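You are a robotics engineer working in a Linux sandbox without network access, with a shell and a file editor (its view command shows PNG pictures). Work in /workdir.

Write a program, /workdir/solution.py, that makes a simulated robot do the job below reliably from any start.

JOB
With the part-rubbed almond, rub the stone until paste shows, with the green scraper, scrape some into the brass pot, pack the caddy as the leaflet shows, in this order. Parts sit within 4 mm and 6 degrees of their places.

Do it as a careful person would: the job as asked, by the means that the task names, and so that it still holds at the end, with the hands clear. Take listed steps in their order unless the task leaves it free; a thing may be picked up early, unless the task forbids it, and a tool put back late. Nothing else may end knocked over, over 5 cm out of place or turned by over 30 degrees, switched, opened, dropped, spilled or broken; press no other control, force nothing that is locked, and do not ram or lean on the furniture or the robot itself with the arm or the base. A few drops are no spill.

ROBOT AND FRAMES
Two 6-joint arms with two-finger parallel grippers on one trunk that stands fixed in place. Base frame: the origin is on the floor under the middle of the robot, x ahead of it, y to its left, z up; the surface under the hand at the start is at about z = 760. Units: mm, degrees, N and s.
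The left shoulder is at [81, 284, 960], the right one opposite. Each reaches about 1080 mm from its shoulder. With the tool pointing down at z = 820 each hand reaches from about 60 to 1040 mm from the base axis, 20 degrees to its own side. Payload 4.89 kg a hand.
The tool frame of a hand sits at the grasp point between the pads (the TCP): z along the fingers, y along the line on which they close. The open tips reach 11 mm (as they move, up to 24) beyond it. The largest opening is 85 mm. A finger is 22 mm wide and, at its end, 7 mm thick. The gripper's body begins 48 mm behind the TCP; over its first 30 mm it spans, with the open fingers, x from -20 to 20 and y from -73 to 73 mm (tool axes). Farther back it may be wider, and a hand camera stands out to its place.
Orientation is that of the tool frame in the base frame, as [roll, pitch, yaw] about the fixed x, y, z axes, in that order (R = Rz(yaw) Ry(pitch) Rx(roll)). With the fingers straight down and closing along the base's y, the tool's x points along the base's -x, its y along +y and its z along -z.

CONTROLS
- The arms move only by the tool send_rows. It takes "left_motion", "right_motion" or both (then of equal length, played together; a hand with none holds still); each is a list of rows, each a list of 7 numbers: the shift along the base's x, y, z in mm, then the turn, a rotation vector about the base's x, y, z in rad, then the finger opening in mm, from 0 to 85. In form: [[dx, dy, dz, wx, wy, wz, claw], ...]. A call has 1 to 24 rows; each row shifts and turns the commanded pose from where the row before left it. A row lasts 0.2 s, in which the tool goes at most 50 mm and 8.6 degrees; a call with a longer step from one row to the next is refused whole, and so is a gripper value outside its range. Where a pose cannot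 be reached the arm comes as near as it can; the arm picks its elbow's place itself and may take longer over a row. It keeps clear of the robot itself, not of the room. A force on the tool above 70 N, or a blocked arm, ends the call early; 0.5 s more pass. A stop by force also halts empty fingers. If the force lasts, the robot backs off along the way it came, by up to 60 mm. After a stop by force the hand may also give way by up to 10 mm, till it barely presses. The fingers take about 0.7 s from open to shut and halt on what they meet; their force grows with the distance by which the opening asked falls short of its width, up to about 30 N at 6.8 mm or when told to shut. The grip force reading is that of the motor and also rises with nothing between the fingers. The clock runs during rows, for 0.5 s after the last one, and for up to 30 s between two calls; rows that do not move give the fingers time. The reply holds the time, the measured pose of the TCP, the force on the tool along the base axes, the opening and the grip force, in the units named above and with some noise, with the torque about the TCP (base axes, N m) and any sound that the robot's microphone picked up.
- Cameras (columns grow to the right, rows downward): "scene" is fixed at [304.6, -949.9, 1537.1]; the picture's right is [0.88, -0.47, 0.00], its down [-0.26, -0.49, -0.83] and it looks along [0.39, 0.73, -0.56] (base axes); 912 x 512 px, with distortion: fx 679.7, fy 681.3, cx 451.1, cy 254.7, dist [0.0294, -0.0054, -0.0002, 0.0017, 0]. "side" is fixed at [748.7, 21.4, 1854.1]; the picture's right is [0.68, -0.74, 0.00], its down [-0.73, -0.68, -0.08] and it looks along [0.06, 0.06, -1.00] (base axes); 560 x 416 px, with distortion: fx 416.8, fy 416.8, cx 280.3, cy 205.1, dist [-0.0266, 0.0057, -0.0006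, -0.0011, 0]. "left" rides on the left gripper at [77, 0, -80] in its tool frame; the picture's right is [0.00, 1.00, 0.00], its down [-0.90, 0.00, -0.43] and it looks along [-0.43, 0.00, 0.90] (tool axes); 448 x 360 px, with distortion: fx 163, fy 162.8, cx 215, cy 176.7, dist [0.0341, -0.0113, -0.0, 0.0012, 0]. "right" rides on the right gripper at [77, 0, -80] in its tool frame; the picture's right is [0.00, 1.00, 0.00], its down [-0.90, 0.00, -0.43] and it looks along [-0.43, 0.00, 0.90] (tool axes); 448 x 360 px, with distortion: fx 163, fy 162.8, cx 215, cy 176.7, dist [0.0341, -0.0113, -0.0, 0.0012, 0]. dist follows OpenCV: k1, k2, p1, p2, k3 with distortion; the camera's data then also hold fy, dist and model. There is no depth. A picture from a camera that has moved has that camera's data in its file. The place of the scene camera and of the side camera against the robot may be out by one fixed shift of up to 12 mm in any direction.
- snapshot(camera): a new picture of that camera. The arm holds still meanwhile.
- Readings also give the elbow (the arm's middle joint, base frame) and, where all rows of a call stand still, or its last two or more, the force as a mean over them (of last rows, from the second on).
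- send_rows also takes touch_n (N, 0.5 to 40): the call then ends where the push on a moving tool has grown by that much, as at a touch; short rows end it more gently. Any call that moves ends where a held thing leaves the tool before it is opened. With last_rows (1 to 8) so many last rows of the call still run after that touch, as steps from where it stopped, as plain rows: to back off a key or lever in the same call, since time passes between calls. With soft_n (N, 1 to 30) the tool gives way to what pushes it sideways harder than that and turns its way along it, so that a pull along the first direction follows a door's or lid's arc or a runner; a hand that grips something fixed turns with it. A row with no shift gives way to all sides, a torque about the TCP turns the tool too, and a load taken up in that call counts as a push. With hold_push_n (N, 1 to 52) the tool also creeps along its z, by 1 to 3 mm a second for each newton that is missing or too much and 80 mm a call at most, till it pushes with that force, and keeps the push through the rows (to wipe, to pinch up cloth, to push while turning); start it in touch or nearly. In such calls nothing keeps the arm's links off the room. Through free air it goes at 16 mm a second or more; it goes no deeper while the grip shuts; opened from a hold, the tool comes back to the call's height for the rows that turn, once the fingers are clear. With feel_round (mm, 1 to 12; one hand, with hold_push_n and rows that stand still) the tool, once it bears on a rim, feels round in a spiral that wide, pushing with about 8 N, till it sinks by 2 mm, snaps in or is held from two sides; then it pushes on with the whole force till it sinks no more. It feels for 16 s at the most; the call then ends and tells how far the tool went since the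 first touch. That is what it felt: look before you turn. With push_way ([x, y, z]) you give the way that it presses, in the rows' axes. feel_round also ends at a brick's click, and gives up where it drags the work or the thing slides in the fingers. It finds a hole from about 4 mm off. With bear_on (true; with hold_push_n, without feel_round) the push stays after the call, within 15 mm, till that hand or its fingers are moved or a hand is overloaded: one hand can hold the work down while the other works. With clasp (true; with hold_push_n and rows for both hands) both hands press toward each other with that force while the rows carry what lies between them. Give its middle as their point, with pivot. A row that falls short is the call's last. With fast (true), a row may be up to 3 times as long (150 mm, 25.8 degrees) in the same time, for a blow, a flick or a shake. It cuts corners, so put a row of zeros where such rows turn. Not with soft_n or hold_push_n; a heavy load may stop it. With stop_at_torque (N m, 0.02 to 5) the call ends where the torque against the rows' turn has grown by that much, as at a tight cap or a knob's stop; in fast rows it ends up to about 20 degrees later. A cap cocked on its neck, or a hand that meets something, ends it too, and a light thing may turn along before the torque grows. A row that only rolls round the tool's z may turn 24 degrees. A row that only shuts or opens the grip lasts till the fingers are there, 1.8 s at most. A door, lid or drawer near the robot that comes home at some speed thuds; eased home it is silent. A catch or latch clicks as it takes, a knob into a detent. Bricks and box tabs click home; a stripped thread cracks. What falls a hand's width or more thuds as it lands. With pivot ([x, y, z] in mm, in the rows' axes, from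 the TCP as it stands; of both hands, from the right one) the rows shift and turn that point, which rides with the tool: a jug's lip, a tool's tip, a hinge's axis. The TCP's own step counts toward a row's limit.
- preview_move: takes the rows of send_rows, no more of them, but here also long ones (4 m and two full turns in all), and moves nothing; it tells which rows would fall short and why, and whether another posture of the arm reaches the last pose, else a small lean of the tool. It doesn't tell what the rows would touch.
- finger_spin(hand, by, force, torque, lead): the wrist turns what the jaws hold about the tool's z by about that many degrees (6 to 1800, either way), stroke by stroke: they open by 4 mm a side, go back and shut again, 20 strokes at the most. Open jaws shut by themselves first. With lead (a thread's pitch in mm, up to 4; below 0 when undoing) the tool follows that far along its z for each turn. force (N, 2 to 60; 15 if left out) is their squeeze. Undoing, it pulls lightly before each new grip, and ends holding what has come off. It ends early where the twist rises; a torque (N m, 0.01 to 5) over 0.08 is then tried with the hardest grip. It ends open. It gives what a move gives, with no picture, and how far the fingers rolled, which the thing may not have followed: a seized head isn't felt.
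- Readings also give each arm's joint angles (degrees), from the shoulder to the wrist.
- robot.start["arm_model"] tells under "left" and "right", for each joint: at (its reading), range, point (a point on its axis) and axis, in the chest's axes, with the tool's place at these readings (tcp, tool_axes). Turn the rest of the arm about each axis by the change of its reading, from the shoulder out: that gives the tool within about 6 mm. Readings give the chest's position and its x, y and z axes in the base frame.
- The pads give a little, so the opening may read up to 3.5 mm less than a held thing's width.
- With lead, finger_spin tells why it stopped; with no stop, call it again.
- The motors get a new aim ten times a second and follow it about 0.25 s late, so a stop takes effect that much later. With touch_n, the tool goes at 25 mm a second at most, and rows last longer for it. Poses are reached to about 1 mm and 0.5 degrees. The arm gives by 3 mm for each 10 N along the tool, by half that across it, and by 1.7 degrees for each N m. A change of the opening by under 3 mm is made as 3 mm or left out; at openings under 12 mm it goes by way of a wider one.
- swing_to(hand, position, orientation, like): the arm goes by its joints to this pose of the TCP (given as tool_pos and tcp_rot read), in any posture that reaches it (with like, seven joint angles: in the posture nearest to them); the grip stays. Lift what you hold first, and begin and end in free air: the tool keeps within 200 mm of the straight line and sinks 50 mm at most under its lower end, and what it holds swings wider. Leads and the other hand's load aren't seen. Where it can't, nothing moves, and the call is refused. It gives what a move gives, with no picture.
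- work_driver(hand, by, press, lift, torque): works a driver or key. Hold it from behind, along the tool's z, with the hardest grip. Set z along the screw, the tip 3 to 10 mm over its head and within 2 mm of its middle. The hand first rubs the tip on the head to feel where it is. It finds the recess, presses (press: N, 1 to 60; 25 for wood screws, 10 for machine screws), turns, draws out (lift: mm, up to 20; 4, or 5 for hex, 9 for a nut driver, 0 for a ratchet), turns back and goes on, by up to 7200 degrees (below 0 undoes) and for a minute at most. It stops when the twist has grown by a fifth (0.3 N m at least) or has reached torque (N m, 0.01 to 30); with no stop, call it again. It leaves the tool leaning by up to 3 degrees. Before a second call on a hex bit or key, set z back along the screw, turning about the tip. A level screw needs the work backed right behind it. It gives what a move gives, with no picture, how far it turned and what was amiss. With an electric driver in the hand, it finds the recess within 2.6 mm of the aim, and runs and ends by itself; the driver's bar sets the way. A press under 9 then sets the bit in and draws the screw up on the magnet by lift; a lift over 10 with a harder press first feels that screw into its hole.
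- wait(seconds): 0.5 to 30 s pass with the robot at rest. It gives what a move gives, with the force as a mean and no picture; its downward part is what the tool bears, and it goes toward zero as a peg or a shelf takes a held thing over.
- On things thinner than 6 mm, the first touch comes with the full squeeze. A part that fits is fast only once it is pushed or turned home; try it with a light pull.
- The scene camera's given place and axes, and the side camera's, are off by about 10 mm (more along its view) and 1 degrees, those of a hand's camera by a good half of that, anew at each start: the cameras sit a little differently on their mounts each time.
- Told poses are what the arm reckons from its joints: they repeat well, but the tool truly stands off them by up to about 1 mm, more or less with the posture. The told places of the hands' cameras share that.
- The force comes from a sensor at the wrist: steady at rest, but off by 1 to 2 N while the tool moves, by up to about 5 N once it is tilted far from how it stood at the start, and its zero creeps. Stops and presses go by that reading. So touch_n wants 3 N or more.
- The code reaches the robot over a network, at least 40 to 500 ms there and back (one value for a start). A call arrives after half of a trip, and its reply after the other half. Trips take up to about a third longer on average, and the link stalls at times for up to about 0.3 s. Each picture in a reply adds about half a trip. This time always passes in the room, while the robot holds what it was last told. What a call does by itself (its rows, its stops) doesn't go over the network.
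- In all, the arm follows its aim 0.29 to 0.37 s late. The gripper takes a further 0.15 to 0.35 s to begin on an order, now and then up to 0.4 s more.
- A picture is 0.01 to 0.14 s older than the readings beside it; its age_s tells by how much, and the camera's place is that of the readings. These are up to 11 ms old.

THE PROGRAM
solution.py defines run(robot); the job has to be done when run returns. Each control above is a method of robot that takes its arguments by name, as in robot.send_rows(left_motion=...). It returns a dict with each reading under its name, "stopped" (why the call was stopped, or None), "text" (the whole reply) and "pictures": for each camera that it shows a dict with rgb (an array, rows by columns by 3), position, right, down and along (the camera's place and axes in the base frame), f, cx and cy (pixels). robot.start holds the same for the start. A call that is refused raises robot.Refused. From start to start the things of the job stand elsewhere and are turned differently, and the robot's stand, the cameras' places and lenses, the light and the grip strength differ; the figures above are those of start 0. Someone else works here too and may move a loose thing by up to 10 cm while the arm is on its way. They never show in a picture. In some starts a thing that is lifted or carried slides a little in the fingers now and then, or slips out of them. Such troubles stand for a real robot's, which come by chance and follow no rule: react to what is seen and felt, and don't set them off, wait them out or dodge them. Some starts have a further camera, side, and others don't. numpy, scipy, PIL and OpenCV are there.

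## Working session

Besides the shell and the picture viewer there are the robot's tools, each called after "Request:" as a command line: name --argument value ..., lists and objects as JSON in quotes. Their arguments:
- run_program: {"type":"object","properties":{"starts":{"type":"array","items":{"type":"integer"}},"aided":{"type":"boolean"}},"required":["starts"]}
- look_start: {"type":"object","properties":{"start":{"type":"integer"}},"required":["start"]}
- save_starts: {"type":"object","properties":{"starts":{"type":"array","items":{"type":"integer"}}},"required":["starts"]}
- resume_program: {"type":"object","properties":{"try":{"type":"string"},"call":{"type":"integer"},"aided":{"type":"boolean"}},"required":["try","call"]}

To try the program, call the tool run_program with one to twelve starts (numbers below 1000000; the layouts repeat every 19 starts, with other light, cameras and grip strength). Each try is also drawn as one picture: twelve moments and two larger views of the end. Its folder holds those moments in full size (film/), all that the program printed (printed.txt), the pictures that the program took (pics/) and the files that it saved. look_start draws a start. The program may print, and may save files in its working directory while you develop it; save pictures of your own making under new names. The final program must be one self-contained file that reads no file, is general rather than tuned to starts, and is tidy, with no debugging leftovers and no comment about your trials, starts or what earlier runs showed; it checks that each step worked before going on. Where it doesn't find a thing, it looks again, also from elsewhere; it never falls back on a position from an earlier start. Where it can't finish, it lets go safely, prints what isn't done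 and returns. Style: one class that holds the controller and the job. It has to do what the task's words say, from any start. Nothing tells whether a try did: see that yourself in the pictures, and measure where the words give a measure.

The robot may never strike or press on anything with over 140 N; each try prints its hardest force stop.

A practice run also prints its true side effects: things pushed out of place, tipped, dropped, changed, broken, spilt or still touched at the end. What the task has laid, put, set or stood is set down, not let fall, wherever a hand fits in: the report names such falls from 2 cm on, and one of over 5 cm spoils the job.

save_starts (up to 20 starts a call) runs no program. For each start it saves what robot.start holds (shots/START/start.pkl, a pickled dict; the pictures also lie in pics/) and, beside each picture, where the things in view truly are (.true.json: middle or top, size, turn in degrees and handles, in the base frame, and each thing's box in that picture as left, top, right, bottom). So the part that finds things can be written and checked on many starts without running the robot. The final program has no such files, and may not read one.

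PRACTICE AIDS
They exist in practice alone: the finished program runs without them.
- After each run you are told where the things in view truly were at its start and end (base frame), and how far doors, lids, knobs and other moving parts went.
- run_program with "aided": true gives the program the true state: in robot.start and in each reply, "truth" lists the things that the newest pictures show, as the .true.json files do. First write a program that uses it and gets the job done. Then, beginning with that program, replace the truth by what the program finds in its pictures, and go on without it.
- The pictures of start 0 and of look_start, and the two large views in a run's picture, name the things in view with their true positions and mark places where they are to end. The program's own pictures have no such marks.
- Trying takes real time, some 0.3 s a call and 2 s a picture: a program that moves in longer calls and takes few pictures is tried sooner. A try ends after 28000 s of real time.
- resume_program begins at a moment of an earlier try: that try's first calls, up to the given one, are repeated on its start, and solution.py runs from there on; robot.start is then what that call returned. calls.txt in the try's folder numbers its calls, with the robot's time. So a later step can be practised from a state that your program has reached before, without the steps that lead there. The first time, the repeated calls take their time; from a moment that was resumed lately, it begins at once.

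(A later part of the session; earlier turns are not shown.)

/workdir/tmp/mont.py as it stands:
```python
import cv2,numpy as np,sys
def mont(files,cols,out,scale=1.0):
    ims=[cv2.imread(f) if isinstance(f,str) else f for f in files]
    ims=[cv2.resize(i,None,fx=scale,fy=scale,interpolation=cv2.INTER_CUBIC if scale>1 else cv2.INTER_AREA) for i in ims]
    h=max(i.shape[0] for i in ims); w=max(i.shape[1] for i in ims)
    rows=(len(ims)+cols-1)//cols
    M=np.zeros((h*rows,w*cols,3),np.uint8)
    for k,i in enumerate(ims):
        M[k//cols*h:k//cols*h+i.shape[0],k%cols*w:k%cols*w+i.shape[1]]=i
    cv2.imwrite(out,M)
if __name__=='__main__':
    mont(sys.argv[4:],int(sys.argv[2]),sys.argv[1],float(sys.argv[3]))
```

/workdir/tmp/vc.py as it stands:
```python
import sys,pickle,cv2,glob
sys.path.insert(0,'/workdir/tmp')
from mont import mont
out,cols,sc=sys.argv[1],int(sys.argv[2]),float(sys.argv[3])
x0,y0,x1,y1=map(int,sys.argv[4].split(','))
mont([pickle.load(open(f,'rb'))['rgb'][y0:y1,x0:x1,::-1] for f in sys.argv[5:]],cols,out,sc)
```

Request:
resume_program --try "013_start17" --call 16 --aided true

```text
start 17: the program ran to its end; ended at 96 s after 18 calls; force stops 0; side effects: none; picture: runs/015_start17/film.png
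truly, at the start (base frame, mm): part-rubbed almond middle [789.0, -202.0, 779.0], turned 149.0 degrees; rubbing stone middle [791.0, -188.0, 769.0], turned -89.0 degrees; green scraper middle [529.0, -42.0, 767.0], turned 14.0 degrees; brass pot middle [690.0, -403.0, 773.0], turned -92.0 degrees; teak caddy middle [582.0, -246.0, 769.0], turned -97.0 degrees; face-pack spatula middle [504.0, -569.0, 764.0], turned -110.0 degrees; sandalwood stick middle [592.0, 52.0, 768.0], turned 8.0 degrees; turmeric root middle [601.0, 101.0, 767.0], turned -5.0 degrees; nutmeg middle [579.0, 169.0, 769.0], turned -4.0 degrees; pot lid middle [584.0, -474.0, 773.0], turned -89.0 degrees; almond middle [713.0, 121.0, 764.0], turned 26.0 degrees; small steel bowl middle [720.0, -497.0, 775.0], turned -94.0 degrees; almond middle [737.0, 36.0, 768.0], turned 101.0 degrees; almond middle [699.0, -26.0, 764.0], turned -54.0 degrees; wide steel bowl middle [753.0, 32.0, 776.0], turned -94.0 degrees; almond middle [757.0, 47.0, 768.0], turned 76.0 degrees
truly, at the end (base frame, mm): part-rubbed almond middle [843.0, -218.0, 797.0], turned 149.0 degrees; rubbing stone middle [792.0, -187.0, 769.0], turned -87.0 degrees; green scraper middle [529.0, -42.0, 767.0], turned 14.0 degrees; brass pot middle [690.0, -403.0, 773.0], turned -92.0 degrees; teak caddy middle [582.0, -246.0, 769.0], turned -97.0 degrees; face-pack spatula middle [504.0, -569.0, 764.0], turned -110.0 degrees; sandalwood stick middle [592.0, 52.0, 768.0], turned 8.0 degrees; turmeric root middle [601.0, 101.0, 767.0], turned -5.0 degrees; nutmeg middle [579.0, 169.0, 769.0], turned -4.0 degrees; pot lid middle [584.0, -474.0, 773.0], turned -89.0 degrees; fluted steel plate middle [792.0, -180.0, 771.0], turned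 -87.0 degrees; almond middle [699.0, -26.0, 764.0], turned -54.0 degrees; almond middle [752.0, 18.0, 768.0], turned -74.0 degrees; almond middle [773.0, 30.0, 768.0], turned -89.0 degrees; glass bowl middle [938.0, -457.0, 788.0], turned -81.0 degrees; wide steel bowl middle [753.0, 32.0, 776.0], turned -94.0 degrees
    part-rubbed  [815.0, -198.0, 790.0] y140.0 t40 [779.0, 802.0]
STOP stopped in row 10 (right hand): the force on the tool changed by as much as was asked; the
touch 32.2 [810.7, -195.4, 803.5] [-179.8, -0.1, 149.0] F [0.3, -0.3, 1.0] T [0.04, 0.02, 0.0] gap 10.9 34.6
    part-rubbed  [815.0, -198.0, 784.0] y140.0 t40 [772.0, 795.0]
rub 3 38.1 [811.0, -194.9, 802.6] [-179.8, -0.1, 149.0] F [-0.3, -0.5, 0.0] T [0.06, -0.05, 0.01] gap 10.9 33.7
    part-rubbed  [815.0, -197.0, 783.0] y142.0 t37 [772.0, 794.0]
rub 3 43.9 [810.8, -194.9, 801.7] [-179.8, -0.1, 149.0] F [-0.5, -0.6, -0.7] T [0.1, -0.04, 0.01] gap 10.1 33.8
    part-rubbed  [813.0, -197.0, 783.0] y148.0 t42 [772.0, 795.0]
rub 3 49.8 [811.0, -195.1, 801.1] [-179.8, -0.1, 149.0] F [-0.3, -0.7, 0.0] T [0.11, -0.05, 0.01] gap 10.1 33.7
    part-rubbed  [814.0, -197.0, 783.0] y148.0 t41 [772.0, 794.0]
rub 4 56.3 [810.8, -195.2, 799.7] [-179.7, -0.1, 149.0] F [-0.8, -0.5, 0.3] T [0.09, -0.12, 0.0] gap 10.1 33.7
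    part-rubbed  [813.0, -198.0, 782.0] y149.0 t39 [771.0, 792.0]
rub 5 62.1 [811.2, -195.5, 799.5] [-179.7, -0.1, 148.9] F [-0.4, -1.5, 3.5] T [0.08, -0.06, 0.01] gap 10.1 34.3
    part-rubbed  [814.0, -198.0, 782.0] y149.0 t39 [771.0, 792.0]
rub 5 67.9 [810.9, -195.4, 799.5] [-179.7, -0.1, 148.9] F [-0.6, -1.4, 3.2] T [0.05, -0.09, 0.01] gap 10.1 34.1
    part-rubbed  [814.0, -198.0, 782.0] y149.0 t39 [771.0, 792.0]
rub 6 74.5 [810.6, -195.7, 799.3] [-179.7, 0.0, 148.9] F [-0.7, -1.9, 5.7] T [0.05, -0.12, 0.0] gap 10.1 34.3
    part-rubbed  [813.0, -198.0, 782.0] y149.0 t39 [771.0, 792.0]
rub 6 80.4 [811.0, -195.3, 799.3] [-179.7, 0.0, 148.9] F [-0.8, -2.0, 5.9] T [0.08, -0.1, 0.01] gap 10.1 33.9
    part-rubbed  [814.0, -198.0, 782.0] y149.0 t39 [771.0, 792.0]
rub 6 86.2 [810.5, -195.9, 799.3] [-179.7, -0.1, 148.9] F [-1.0, -2.1, 6.1] T [0.1, -0.07, 0.01] gap 10.1 34.0
    part-rubbed  [813.0, -199.0, 782.0] y149.0 t39 [771.0, 792.0]
rub 6 92.7 [810.7, -195.7, 799.3] [-179.7, 0.0, 148.9] F [-1.0, -1.4, 6.3] T [-0.02, -0.12, 0.0] gap 10.1 33.8
    part-rubbed  [813.0, -198.0, 782.0] y149.0 t39 [771.0, 792.0]
['part-rubbed almond', 'rubbing stone', 'green scraper', 'brass pot', 'teak caddy', 'face-pack spatula', 'sandalwood stick', 'turmeric root', 'nutmeg', 'pot lid', 'fluted steel plate', 'almond', 'wide steel bowl', 'glass bowl']
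```

```bash
cd /workdir; d=$(ls -d runs/* | tail -1); head -8 $d/printed.txt; python3 tmp/vc.py tmp/a.png 4 2 115,90,315,270 $d/v*.pkl
```

```text
    part-rubbed  [815.0, -198.0, 790.0] y140.0 t40 [779.0, 802.0]
STOP stopped in row 10 (right hand): the force on the tool changed by as much as was asked; the
touch 32.2 [810.7, -195.4, 803.5] [-179.8, -0.1, 149.0] F [0.3, -0.3, 1.0] T [0.04, 0.02, 0.0] gap 10.9 34.6
    part-rubbed  [815.0, -198.0, 784.0] y140.0 t40 [772.0, 795.0]
rub 3 38.1 [811.0, -194.9, 802.6] [-179.8, -0.1, 149.0] F [-0.3, -0.5, 0.0] T [0.06, -0.05, 0.01] gap 10.9 33.7
    part-rubbed  [815.0, -197.0, 783.0] y142.0 t37 [772.0, 794.0]
rub 3 43.9 [810.8, -194.9, 801.7] [-179.8, -0.1, 149.0] F [-0.5, -0.6, -0.7] T [0.1, -0.04, 0.01] gap 10.1 33.8
    part-rubbed  [813.0, -197.0, 783.0] y148.0 t42 [772.0, 795.0]
```

View /workdir/tmp/a.png

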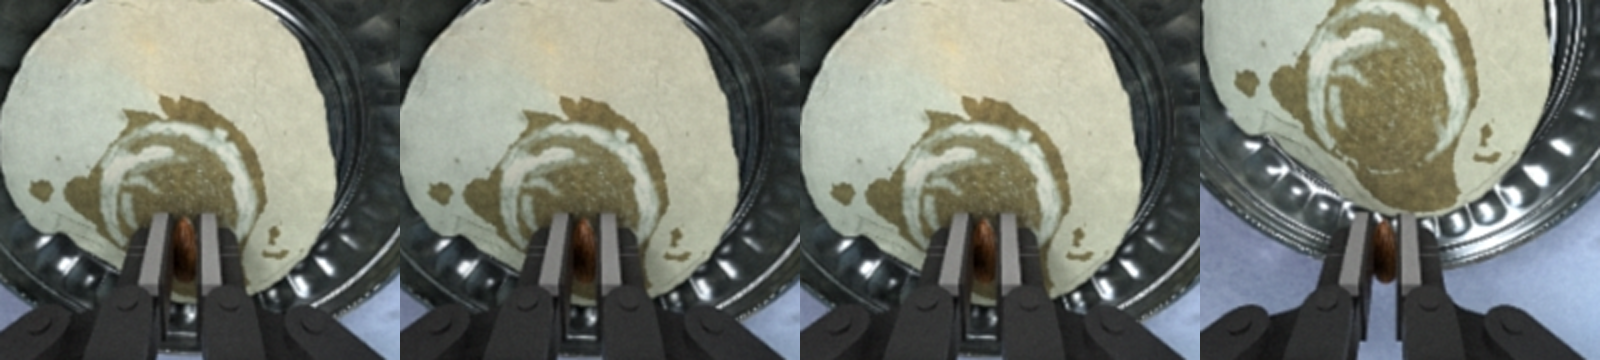

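```bash
cd /workdir; ls; ls runs; cat lib0.py; cat exp3.py
```

```text
exp1.py
exp2.py
exp3.py
lib0.py
pics
runs
shots
solution.py
start0
tmp
002_start0
003_start0
004_start17
005_start17
006_start17
007_start17
008_start17
009_start17
010_start17
011_start17
012_start17
013_start17
014_start17
015_start17
import numpy as np, pickle, cv2
from scipy.spatial.transform import Rotation as Rot
def down(yaw):
    return Rot.from_euler('xyz',[180,0,180+yaw],degrees=True).as_matrix()
class B:
    def __init__(s,robot):
        s.r=robot; s.last=robot.start; s.n=0
        s.claw={h:min(85,robot.start[h+'_finger_gap']) for h in ('left','right')}
        s.truth={}
        s.note(robot.start)
    def note(s,r):
        if 'left_tool_pos' in r: s.last=r
        tr=r.get('truth')
        if tr:
            for t in (tr['things'] if isinstance(tr,dict) else tr): s.truth[t['name']]=t
        return r
    def pose(s,h):
        return np.array(s.last[h+'_tool_pos'],float),Rot.from_euler('xyz',s.last[h+'_tcp_rot'],degrees=True).as_matrix()
    def rows(s,h,rows,**k):
        r=None
        for i in range(0,len(rows),24):
            r=s.note(s.r.send_rows(**{h+'_motion':[[float(v) for v in x] for x in rows[i:i+24]]},**k))
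            if r['stopped']: print('STOP',r['stopped'][:90]); break
        return r
    def move(s,h,p,R=None,claw=None,step=40,astep=7,**k):
        p0,R0=s.pose(h)
        if R is None:R=R0
        if claw is not None: s.claw[h]=claw
        d=np.array(p,float)-p0; w=Rot.from_matrix(R@R0.T).as_rotvec()
        n=int(max(1,np.ceil(np.linalg.norm(d)/step),np.ceil(np.degrees(np.linalg.norm(w))/astep)))
        return s.rows(h,[list(d/n)+list(w/n)+[s.claw[h]]]*n,**k)
    def grip(s,h,c):
        s.claw[h]=c
        return s.rows(h,[[0]*6+[c]])
    def snap(s,c,name=None):
        r=s.note(s.r.snapshot(camera=c))
        s.n+=1
        p=dict(r['pictures'][c]); p['truth']=r.get('truth'); p['read']={k:v for k,v in s.last.items() if k not in('pictures','text','truth')}
        pickle.dump(p,open(f'v{s.n:03d}_{name or c}.pkl','wb'))
        return p
    def show(s,h,tag=''):
        r=s.last
        print(tag,r['clock'],r[h+'_tool_pos'],r[h+'_tcp_rot'],'F',r[h+'_wrist_force'],'T',r[h+'_torque'],'gap',r[h+'_finger_gap'],r[h+'_gripper_force'])
    def t(s,*ns):
        print('   ',' | '.join(f"{n[:12]} {s.truth[n]['centre']} y{s.truth[n]['yaw']} t{s.truth[n]['tilt']} {s.truth[n]['foot_top_z']}" for n in ns))
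A='part-rubbed almond'; S='rubbing stone'
def circ(b,h,rad,F,n=8,turns=3):
    ang=np.arange(n*turns+1)*2*np.pi/n
    P=np.c_[rad*np.cos(ang),rad*np.sin(ang)]
    return b.rows(h,[list(d)+[0,0,0,0,b.claw[h]] for d in np.diff(P,axis=0)],hold_push_n=F)

def run(robot):
    b=B(robot); h='right'; T=b.truth; b.claw[h]=0
    st=[791,-187]
    b.move(h,[st[0]+20,st[1]-8,810]); b.t(A)
    b.move(h,[st[0]+20,st[1]-8,790],touch_n=3,step=1); b.show(h,'touch'); b.t(A)
    for j,(F,n) in enumerate([(3,24),(3,24),(3,12),(4,12),(5,12),(5,12),(6,12),(6,12),(6,8),(6,8)]):
        f=b.last[h+'_wrist_force'][2]
        dz=-(F-f)*0.3
        ang=np.arange(25)*2*np.pi/n
        P=np.diff(15*np.c_[np.cos(ang),np.sin(ang)],axis=0)
        rows=[[d[0],d[1],dz if i==0 else 0,0,0,0,0] for i,d in enumerate(P)]
        b.rows(h,rows); b.show(h,f'rub {F}'); b.t(A)
        if j%3==2: b.snap(h,'rub')
    p=b.pose(h)[0]
    b.move(h,p+[0,0,15]);b.move(h,p+[30,-20,15]); b.snap(h,'after'); print(list(b.truth))
```

```bash
cd /workdir; cat tmp/geo.py tmp/vm.py tmp/vc.py tmp/mont.py; cat exp2.py; ls runs/015*; cat runs/015*/printed.txt | tail -60
```

```text
import numpy as np,cv2,pickle
def proj(c,P):
    P=np.asarray(P,float)-c['position']
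    x=P@c['right'];y=P@c['down'];z=P@c['along']
    x=x/z;y=y/z;k1,k2,p1,p2,k3=c['dist'];r2=x*x+y*y
    s=1+k1*r2+k2*r2*r2+k3*r2**3
    return np.stack([c['f']*(x*s+2*p1*x*y+p2*(r2+2*x*x))+c['cx'],c['fy']*(y*s+p1*(r2+2*y*y)+2*p2*x*y)+c['cy']],-1)
def ortho(c,ctr,yaw,hx,hy,res):
    u=np.arange(-hx,hx,res)+res/2;v=np.arange(hy,-hy,-res)-res/2
    U,V=np.meshgrid(u,v);a=np.radians(yaw)
    P=np.stack([ctr[0]+U*np.cos(a)-V*np.sin(a),ctr[1]+U*np.sin(a)+V*np.cos(a),U*0+ctr[2]],-1)
    m=proj(c,P).astype(np.float32)
    return cv2.remap(c['rgb'],m[...,0],m[...,1],cv2.INTER_CUBIC)
def L(f): return pickle.load(open(f,'rb'))
import sys,pickle,cv2,glob
sys.path.insert(0,'/workdir/tmp')
from mont import mont
out,cols,sc=sys.argv[1],int(sys.argv[2]),float(sys.argv[3])
mont([pickle.load(open(f,'rb'))['rgb'][...,::-1] for f in sys.argv[4:]],cols,out,sc)
import sys,pickle,cv2,glob
sys.path.insert(0,'/workdir/tmp')
from mont import mont
out,cols,sc=sys.argv[1],int(sys.argv[2]),float(sys.argv[3])
x0,y0,x1,y1=map(int,sys.argv[4].split(','))
mont([pickle.load(open(f,'rb'))['rgb'][y0:y1,x0:x1,::-1] for f in sys.argv[5:]],cols,out,sc)
import cv2,numpy as np,sys
def mont(files,cols,out,scale=1.0):
    ims=[cv2.imread(f) if isinstance(f,str) else f for f in files]
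    ims=[cv2.resize(i,None,fx=scale,fy=scale,interpolation=cv2.INTER_CUBIC if scale>1 else cv2.INTER_AREA) for i in ims]
    h=max(i.shape[0] for i in ims); w=max(i.shape[1] for i in ims)
    rows=(len(ims)+cols-1)//cols
    M=np.zeros((h*rows,w*cols,3),np.uint8)
    for k,i in enumerate(ims):
        M[k//cols*h:k//cols*h+i.shape[0],k%cols*w:k%cols*w+i.shape[1]]=i
    cv2.imwrite(out,M)
if __name__=='__main__':
    mont(sys.argv[4:],int(sys.argv[2]),sys.argv[1],float(sys.argv[3]))
A='part-rubbed almond'; S='rubbing stone'
def circ(b,h,rad,F,n=8,turns=3):
    ang=np.arange(n*turns+1)*2*np.pi/n
    P=np.c_[rad*np.cos(ang),rad*np.sin(ang)]
    return b.rows(h,[list(d)+[0,0,0,0,b.claw[h]] for d in np.diff(P,axis=0)],hold_push_n=F)
def trial(b,h,along,clear,claw,F=4):
    T=b.truth; print('=== along',along,'clear',clear,'claw',claw)
    b.snap(h); b.t(A,S)
    a=np.array(T[A]['centre']); st=np.array(T[S]['centre'])
    yaw=(T[A]['yaw']+(90 if along else 0)+90)%180-90
    R=down(yaw)
    b.move(h,[a[0],a[1],812],R,32 if along else 20)
    b.move(h,[a[0],a[1],802],R)
    r=b.move(h,[a[0],a[1],790],R,touch_n=3,step=1); b.show(h,'touch')
    z=b.pose(h)[0][2]
    b.move(h,[a[0],a[1],z+clear],R); b.show(h,'at')
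    r=b.grip(h,claw); b.show(h,'grip'); b.t(A)
    b.move(h,[a[0],a[1],z+10]); b.show(h,'lift'); b.snap(h,'lift'); b.t(A)
    if b.last[h+'_finger_gap']>3:
        b.move(h,[st[0]+12,st[1],z+5]); 
        b.move(h,[st[0]+12,st[1],z-5],touch_n=3,step=1); b.show(h,'touch')
        b.rows(h,[[0]*6+[claw]]*15,hold_push_n=F); b.show(h,'push'); b.t(A)
        for k in range(2):
            circ(b,h,12,F); b.show(h,'rub'); b.t(A)
        b.snap(h,'rub'); b.t(A,S)
        b.move(h,[st[0],st[1]-10,z+2])
    b.grip(h,34)
    b.move(h,[st[0]+25,st[1],820])
def run(robot):
    b=B(robot); h='right'
    st=b.truth[S]['centre']
    b.move(h,[st[0]+25,st[1],820],down(0),40)
    trial(b,h,True,1.2,0)
    trial(b,h,False,0.5,0)
    trial(b,h,True,2.0,0)
    b.snap(h)
calls.txt
film
film.png
pics
printed.txt
solution.py
v001_rub.pkl
v002_rub.pkl
v003_rub.pkl
v004_after.pkl
    part-rubbed  [815.0, -198.0, 790.0] y140.0 t40 [779.0, 802.0]
STOP stopped in row 10 (right hand): the force on the tool changed by as much as was asked; the
touch 32.2 [810.7, -195.4, 803.5] [-179.8, -0.1, 149.0] F [0.3, -0.3, 1.0] T [0.04, 0.02, 0.0] gap 10.9 34.6
    part-rubbed  [815.0, -198.0, 784.0] y140.0 t40 [772.0, 795.0]
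rub 3 38.1 [811.0, -194.9, 802.6] [-179.8, -0.1, 149.0] F [-0.3, -0.5, 0.0] T [0.06, -0.05, 0.01] gap 10.9 33.7
    part-rubbed  [815.0, -197.0, 783.0] y142.0 t37 [772.0, 794.0]
rub 3 43.9 [810.8, -194.9, 801.7] [-179.8, -0.1, 149.0] F [-0.5, -0.6, -0.7] T [0.1, -0.04, 0.01] gap 10.1 33.8
    part-rubbed  [813.0, -197.0, 783.0] y148.0 t42 [772.0, 795.0]
rub 3 49.8 [811.0, -195.1, 801.1] [-179.8, -0.1, 149.0] F [-0.3, -0.7, 0.0] T [0.11, -0.05, 0.01] gap 10.1 33.7
    part-rubbed  [814.0, -197.0, 783.0] y148.0 t41 [772.0, 794.0]
rub 4 56.3 [810.8, -195.2, 799.7] [-179.7, -0.1, 149.0] F [-0.8, -0.5, 0.3] T [0.09, -0.12, 0.0] gap 10.1 33.7
    part-rubbed  [813.0, -198.0, 782.0] y149.0 t39 [771.0, 792.0]
rub 5 62.1 [811.2, -195.5, 799.5] [-179.7, -0.1, 148.9] F [-0.4, -1.5, 3.5] T [0.08, -0.06, 0.01] gap 10.1 34.3
    part-rubbed  [814.0, -198.0, 782.0] y149.0 t39 [771.0, 792.0]
rub 5 67.9 [810.9, -195.4, 799.5] [-179.7, -0.1, 148.9] F [-0.6, -1.4, 3.2] T [0.05, -0.09, 0.01] gap 10.1 34.1
    part-rubbed  [814.0, -198.0, 782.0] y149.0 t39 [771.0, 792.0]
rub 6 74.5 [810.6, -195.7, 799.3] [-179.7, 0.0, 148.9] F [-0.7, -1.9, 5.7] T [0.05, -0.12, 0.0] gap 10.1 34.3
    part-rubbed  [813.0, -198.0, 782.0] y149.0 t39 [771.0, 792.0]
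rub 6 80.4 [811.0, -195.3, 799.3] [-179.7, 0.0, 148.9] F [-0.8, -2.0, 5.9] T [0.08, -0.1, 0.01] gap 10.1 33.9
    part-rubbed  [814.0, -198.0, 782.0] y149.0 t39 [771.0, 792.0]
rub 6 86.2 [810.5, -195.9, 799.3] [-179.7, -0.1, 148.9] F [-1.0, -2.1, 6.1] T [0.1, -0.07, 0.01] gap 10.1 34.0
    part-rubbed  [813.0, -199.0, 782.0] y149.0 t39 [771.0, 792.0]
rub 6 92.7 [810.7, -195.7, 799.3] [-179.7, 0.0, 148.9] F [-1.0, -1.4, 6.3] T [-0.02, -0.12, 0.0] gap 10.1 33.8
    part-rubbed  [813.0, -198.0, 782.0] y149.0 t39 [771.0, 792.0]
['part-rubbed almond', 'rubbing stone', 'green scraper', 'brass pot', 'teak caddy', 'face-pack spatula', 'sandalwood stick', 'turmeric root', 'nutmeg', 'pot lid', 'fluted steel plate', 'almond', 'wide steel bowl', 'glass bowl']
```

View /workdir/start0/pics/000_scene.png

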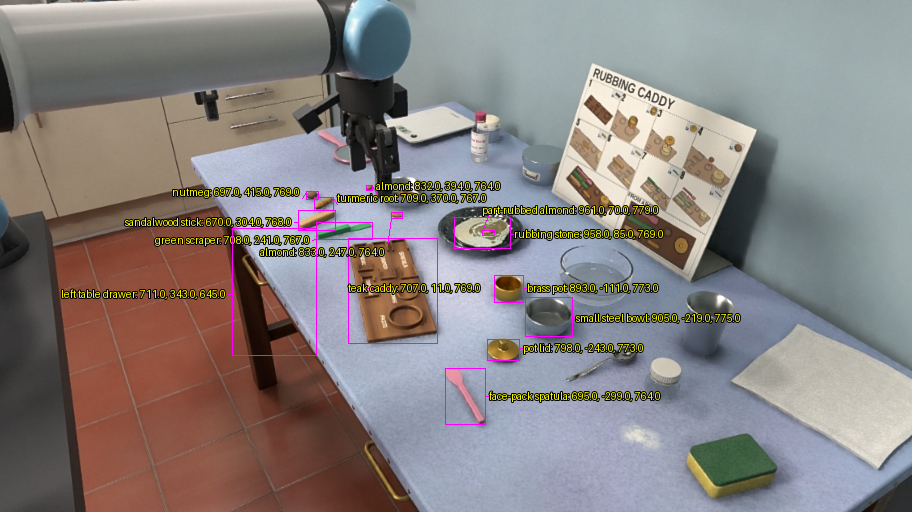

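```bash
cd /workdir; ls runs/003_start0 start0/pics; cat start0/pics/000_scene.json | head -50; cat shots/0/pics/*scene*.true.json | python3 -c "
import json,sys
d=json.load(sys.stdin)
print(type(d))
for t in (d if isinstance(d,list) else d.get('things')): print(t)
"
```

```text
runs/003_start0:
calls.txt
film
film.png
pics
printed.txt
solution.py
v001_scraper.pkl
v002_scraper2.pkl
v003_turm.pkl
v004_caddy.pkl
v005_caddy2.pkl
v006_caddy3.pkl
v007_stone.pkl
v008_stone2.pkl
v009_stone3.pkl
v010_pot.pkl
v011_lid.pkl
v012_spat.pkl
v013_caddy4.pkl
v014_leaf.pkl
v015_leaf2.pkl

start0/pics:
000_left.json
000_left.png
000_right.json
000_right.png
000_scene.json
000_scene.png
000_side.json
000_side.png
{"position": [304.6, -949.9, 1537.1], "right": [0.8834, -0.4686, 0.0], "down": [-0.2616, -0.4931, -0.8297], "along": [0.3888, 0.7329, -0.5582], "f": 679.7, "cx": 451.1, "cy": 254.7, "fy": 681.3, "dist": [0.0294, -0.0054, -0.0002, 0.0017, 0], "model": "radial", "age_s": 0.057}<class 'dict'>
{'name': 'part-rubbed almond', 'centre': [961.0, 70.0, 779.0], 'size': [24.0, 12.0, 7.0], 'yaw': 171.0, 'tilt': 0, 'foot_top_z': [775.0, 783.0], 'box': [482, 230, 494, 235]}
{'name': 'rubbing stone', 'centre': [958.0, 85.0, 769.0], 'size': [111.0, 122.0, 13.0], 'yaw': -67.0, 'tilt': 0, 'foot_top_z': [763.0, 775.0], 'box': [454, 217, 510, 248]}
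{'name': 'green scraper', 'centre': [708.0, 241.0, 767.0], 'size': [120.0, 20.0, 14.0], 'yaw': 0.0, 'tilt': 0, 'foot_top_z': [760.0, 774.0], 'box': [316, 222, 372, 239]}
{'name': 'brass pot', 'centre': [893.0, -111.0, 773.0], 'size': [52.0, 52.0, 26.0], 'yaw': -72.0, 'tilt': 0, 'foot_top_z': [760.0, 786.0], 'box': [494, 275, 523, 302]}
{'name': 'teak caddy', 'centre': [707.0, 11.0, 769.0], 'size': [300.0, 120.0, 19.0], 'yaw': -106.0, 'tilt': 0, 'foot_top_z': [760.0, 779.0], 'box': [348, 238, 437, 343]}
{'name': 'face-pack spatula', 'centre': [695.0, -299.0, 764.0], 'size': [126.0, 23.0, 8.0], 'yaw': 83.0, 'tilt': 0, 'foot_top_z': [760.0, 768.0], 'box': [445, 368, 485, 424]}
{'name': 'sandalwood stick', 'centre': [670.0, 304.0, 768.0], 'size': [85.0, 19.0, 17.0], 'yaw': 15.0, 'tilt': 0, 'foot_top_z': [760.0, 777.0], 'box': [298, 210, 335, 230]}
{'name': 'turmeric root', 'centre': [709.0, 370.0, 767.0], 'size': [54.0, 15.0, 13.0], 'yaw': 26.0, 'tilt': 0, 'foot_top_z': [760.0, 773.0], 'box': [314, 197, 333, 210]}
{'name': 'nutmeg', 'centre': [697.0, 415.0, 769.0], 'size': [26.0, 20.0, 17.0], 'yaw': -7.0, 'tilt': 0, 'foot_top_z': [760.0, 777.0], 'box': [306, 191, 318, 199]}
{'name': 'pot lid', 'centre': [798.0, -243.0, 773.0], 'size': [53.0, 53.0, 26.0], 'yaw': -61.0, 'tilt': 0, 'foot_top_z': [760.0, 786.0], 'box': [487, 339, 519, 360]}
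{'name': 'small steel bowl', 'centre': [905.0, -219.0, 775.0], 'size': [80.0, 80.0, 31.0], 'yaw': -87.0, 'tilt': 0, 'foot_top_z': [760.0, 791.0], 'box': [525, 297, 572, 336]}
{'name': 'almond', 'centre': [832.0, 394.0, 764.0], 'size': [25.0, 13.0, 8.0], 'yaw': 33.0, 'tilt': 15, 'foot_top_z': [758.0, 769.0], 'box': [366, 185, 372, 190]}
{'name': 'almond', 'centre': [833.0, 247.0, 764.0], 'size': [25.0, 14.0, 8.0], 'yaw': -47.0, 'tilt': 14, 'foot_top_z': [758.0, 770.0], 'box': [391, 212, 402, 218]}
{'name': 'left table drawer', 'centre': [711.0, 343.0, 645.0], 'handles': [[519.0, 334.0, 663.0]], 'moves': 'slides', 'axis': [-1.0, -0.05, 0.0], 'now': 0.0, 'shut_open': [0.0, 300.0], 'box': [232, 228, 316, 355]}
```

```bash
cd /workdir; python3 tmp/vm.py tmp/a.png 2 2 runs/003_start0/v007_stone.pkl runs/003_start0/v008_stone2.pkl runs/003_start0/v009_stone3.pkl runs/015_start17/v004_after.pkl
```

```text
(no output)
```

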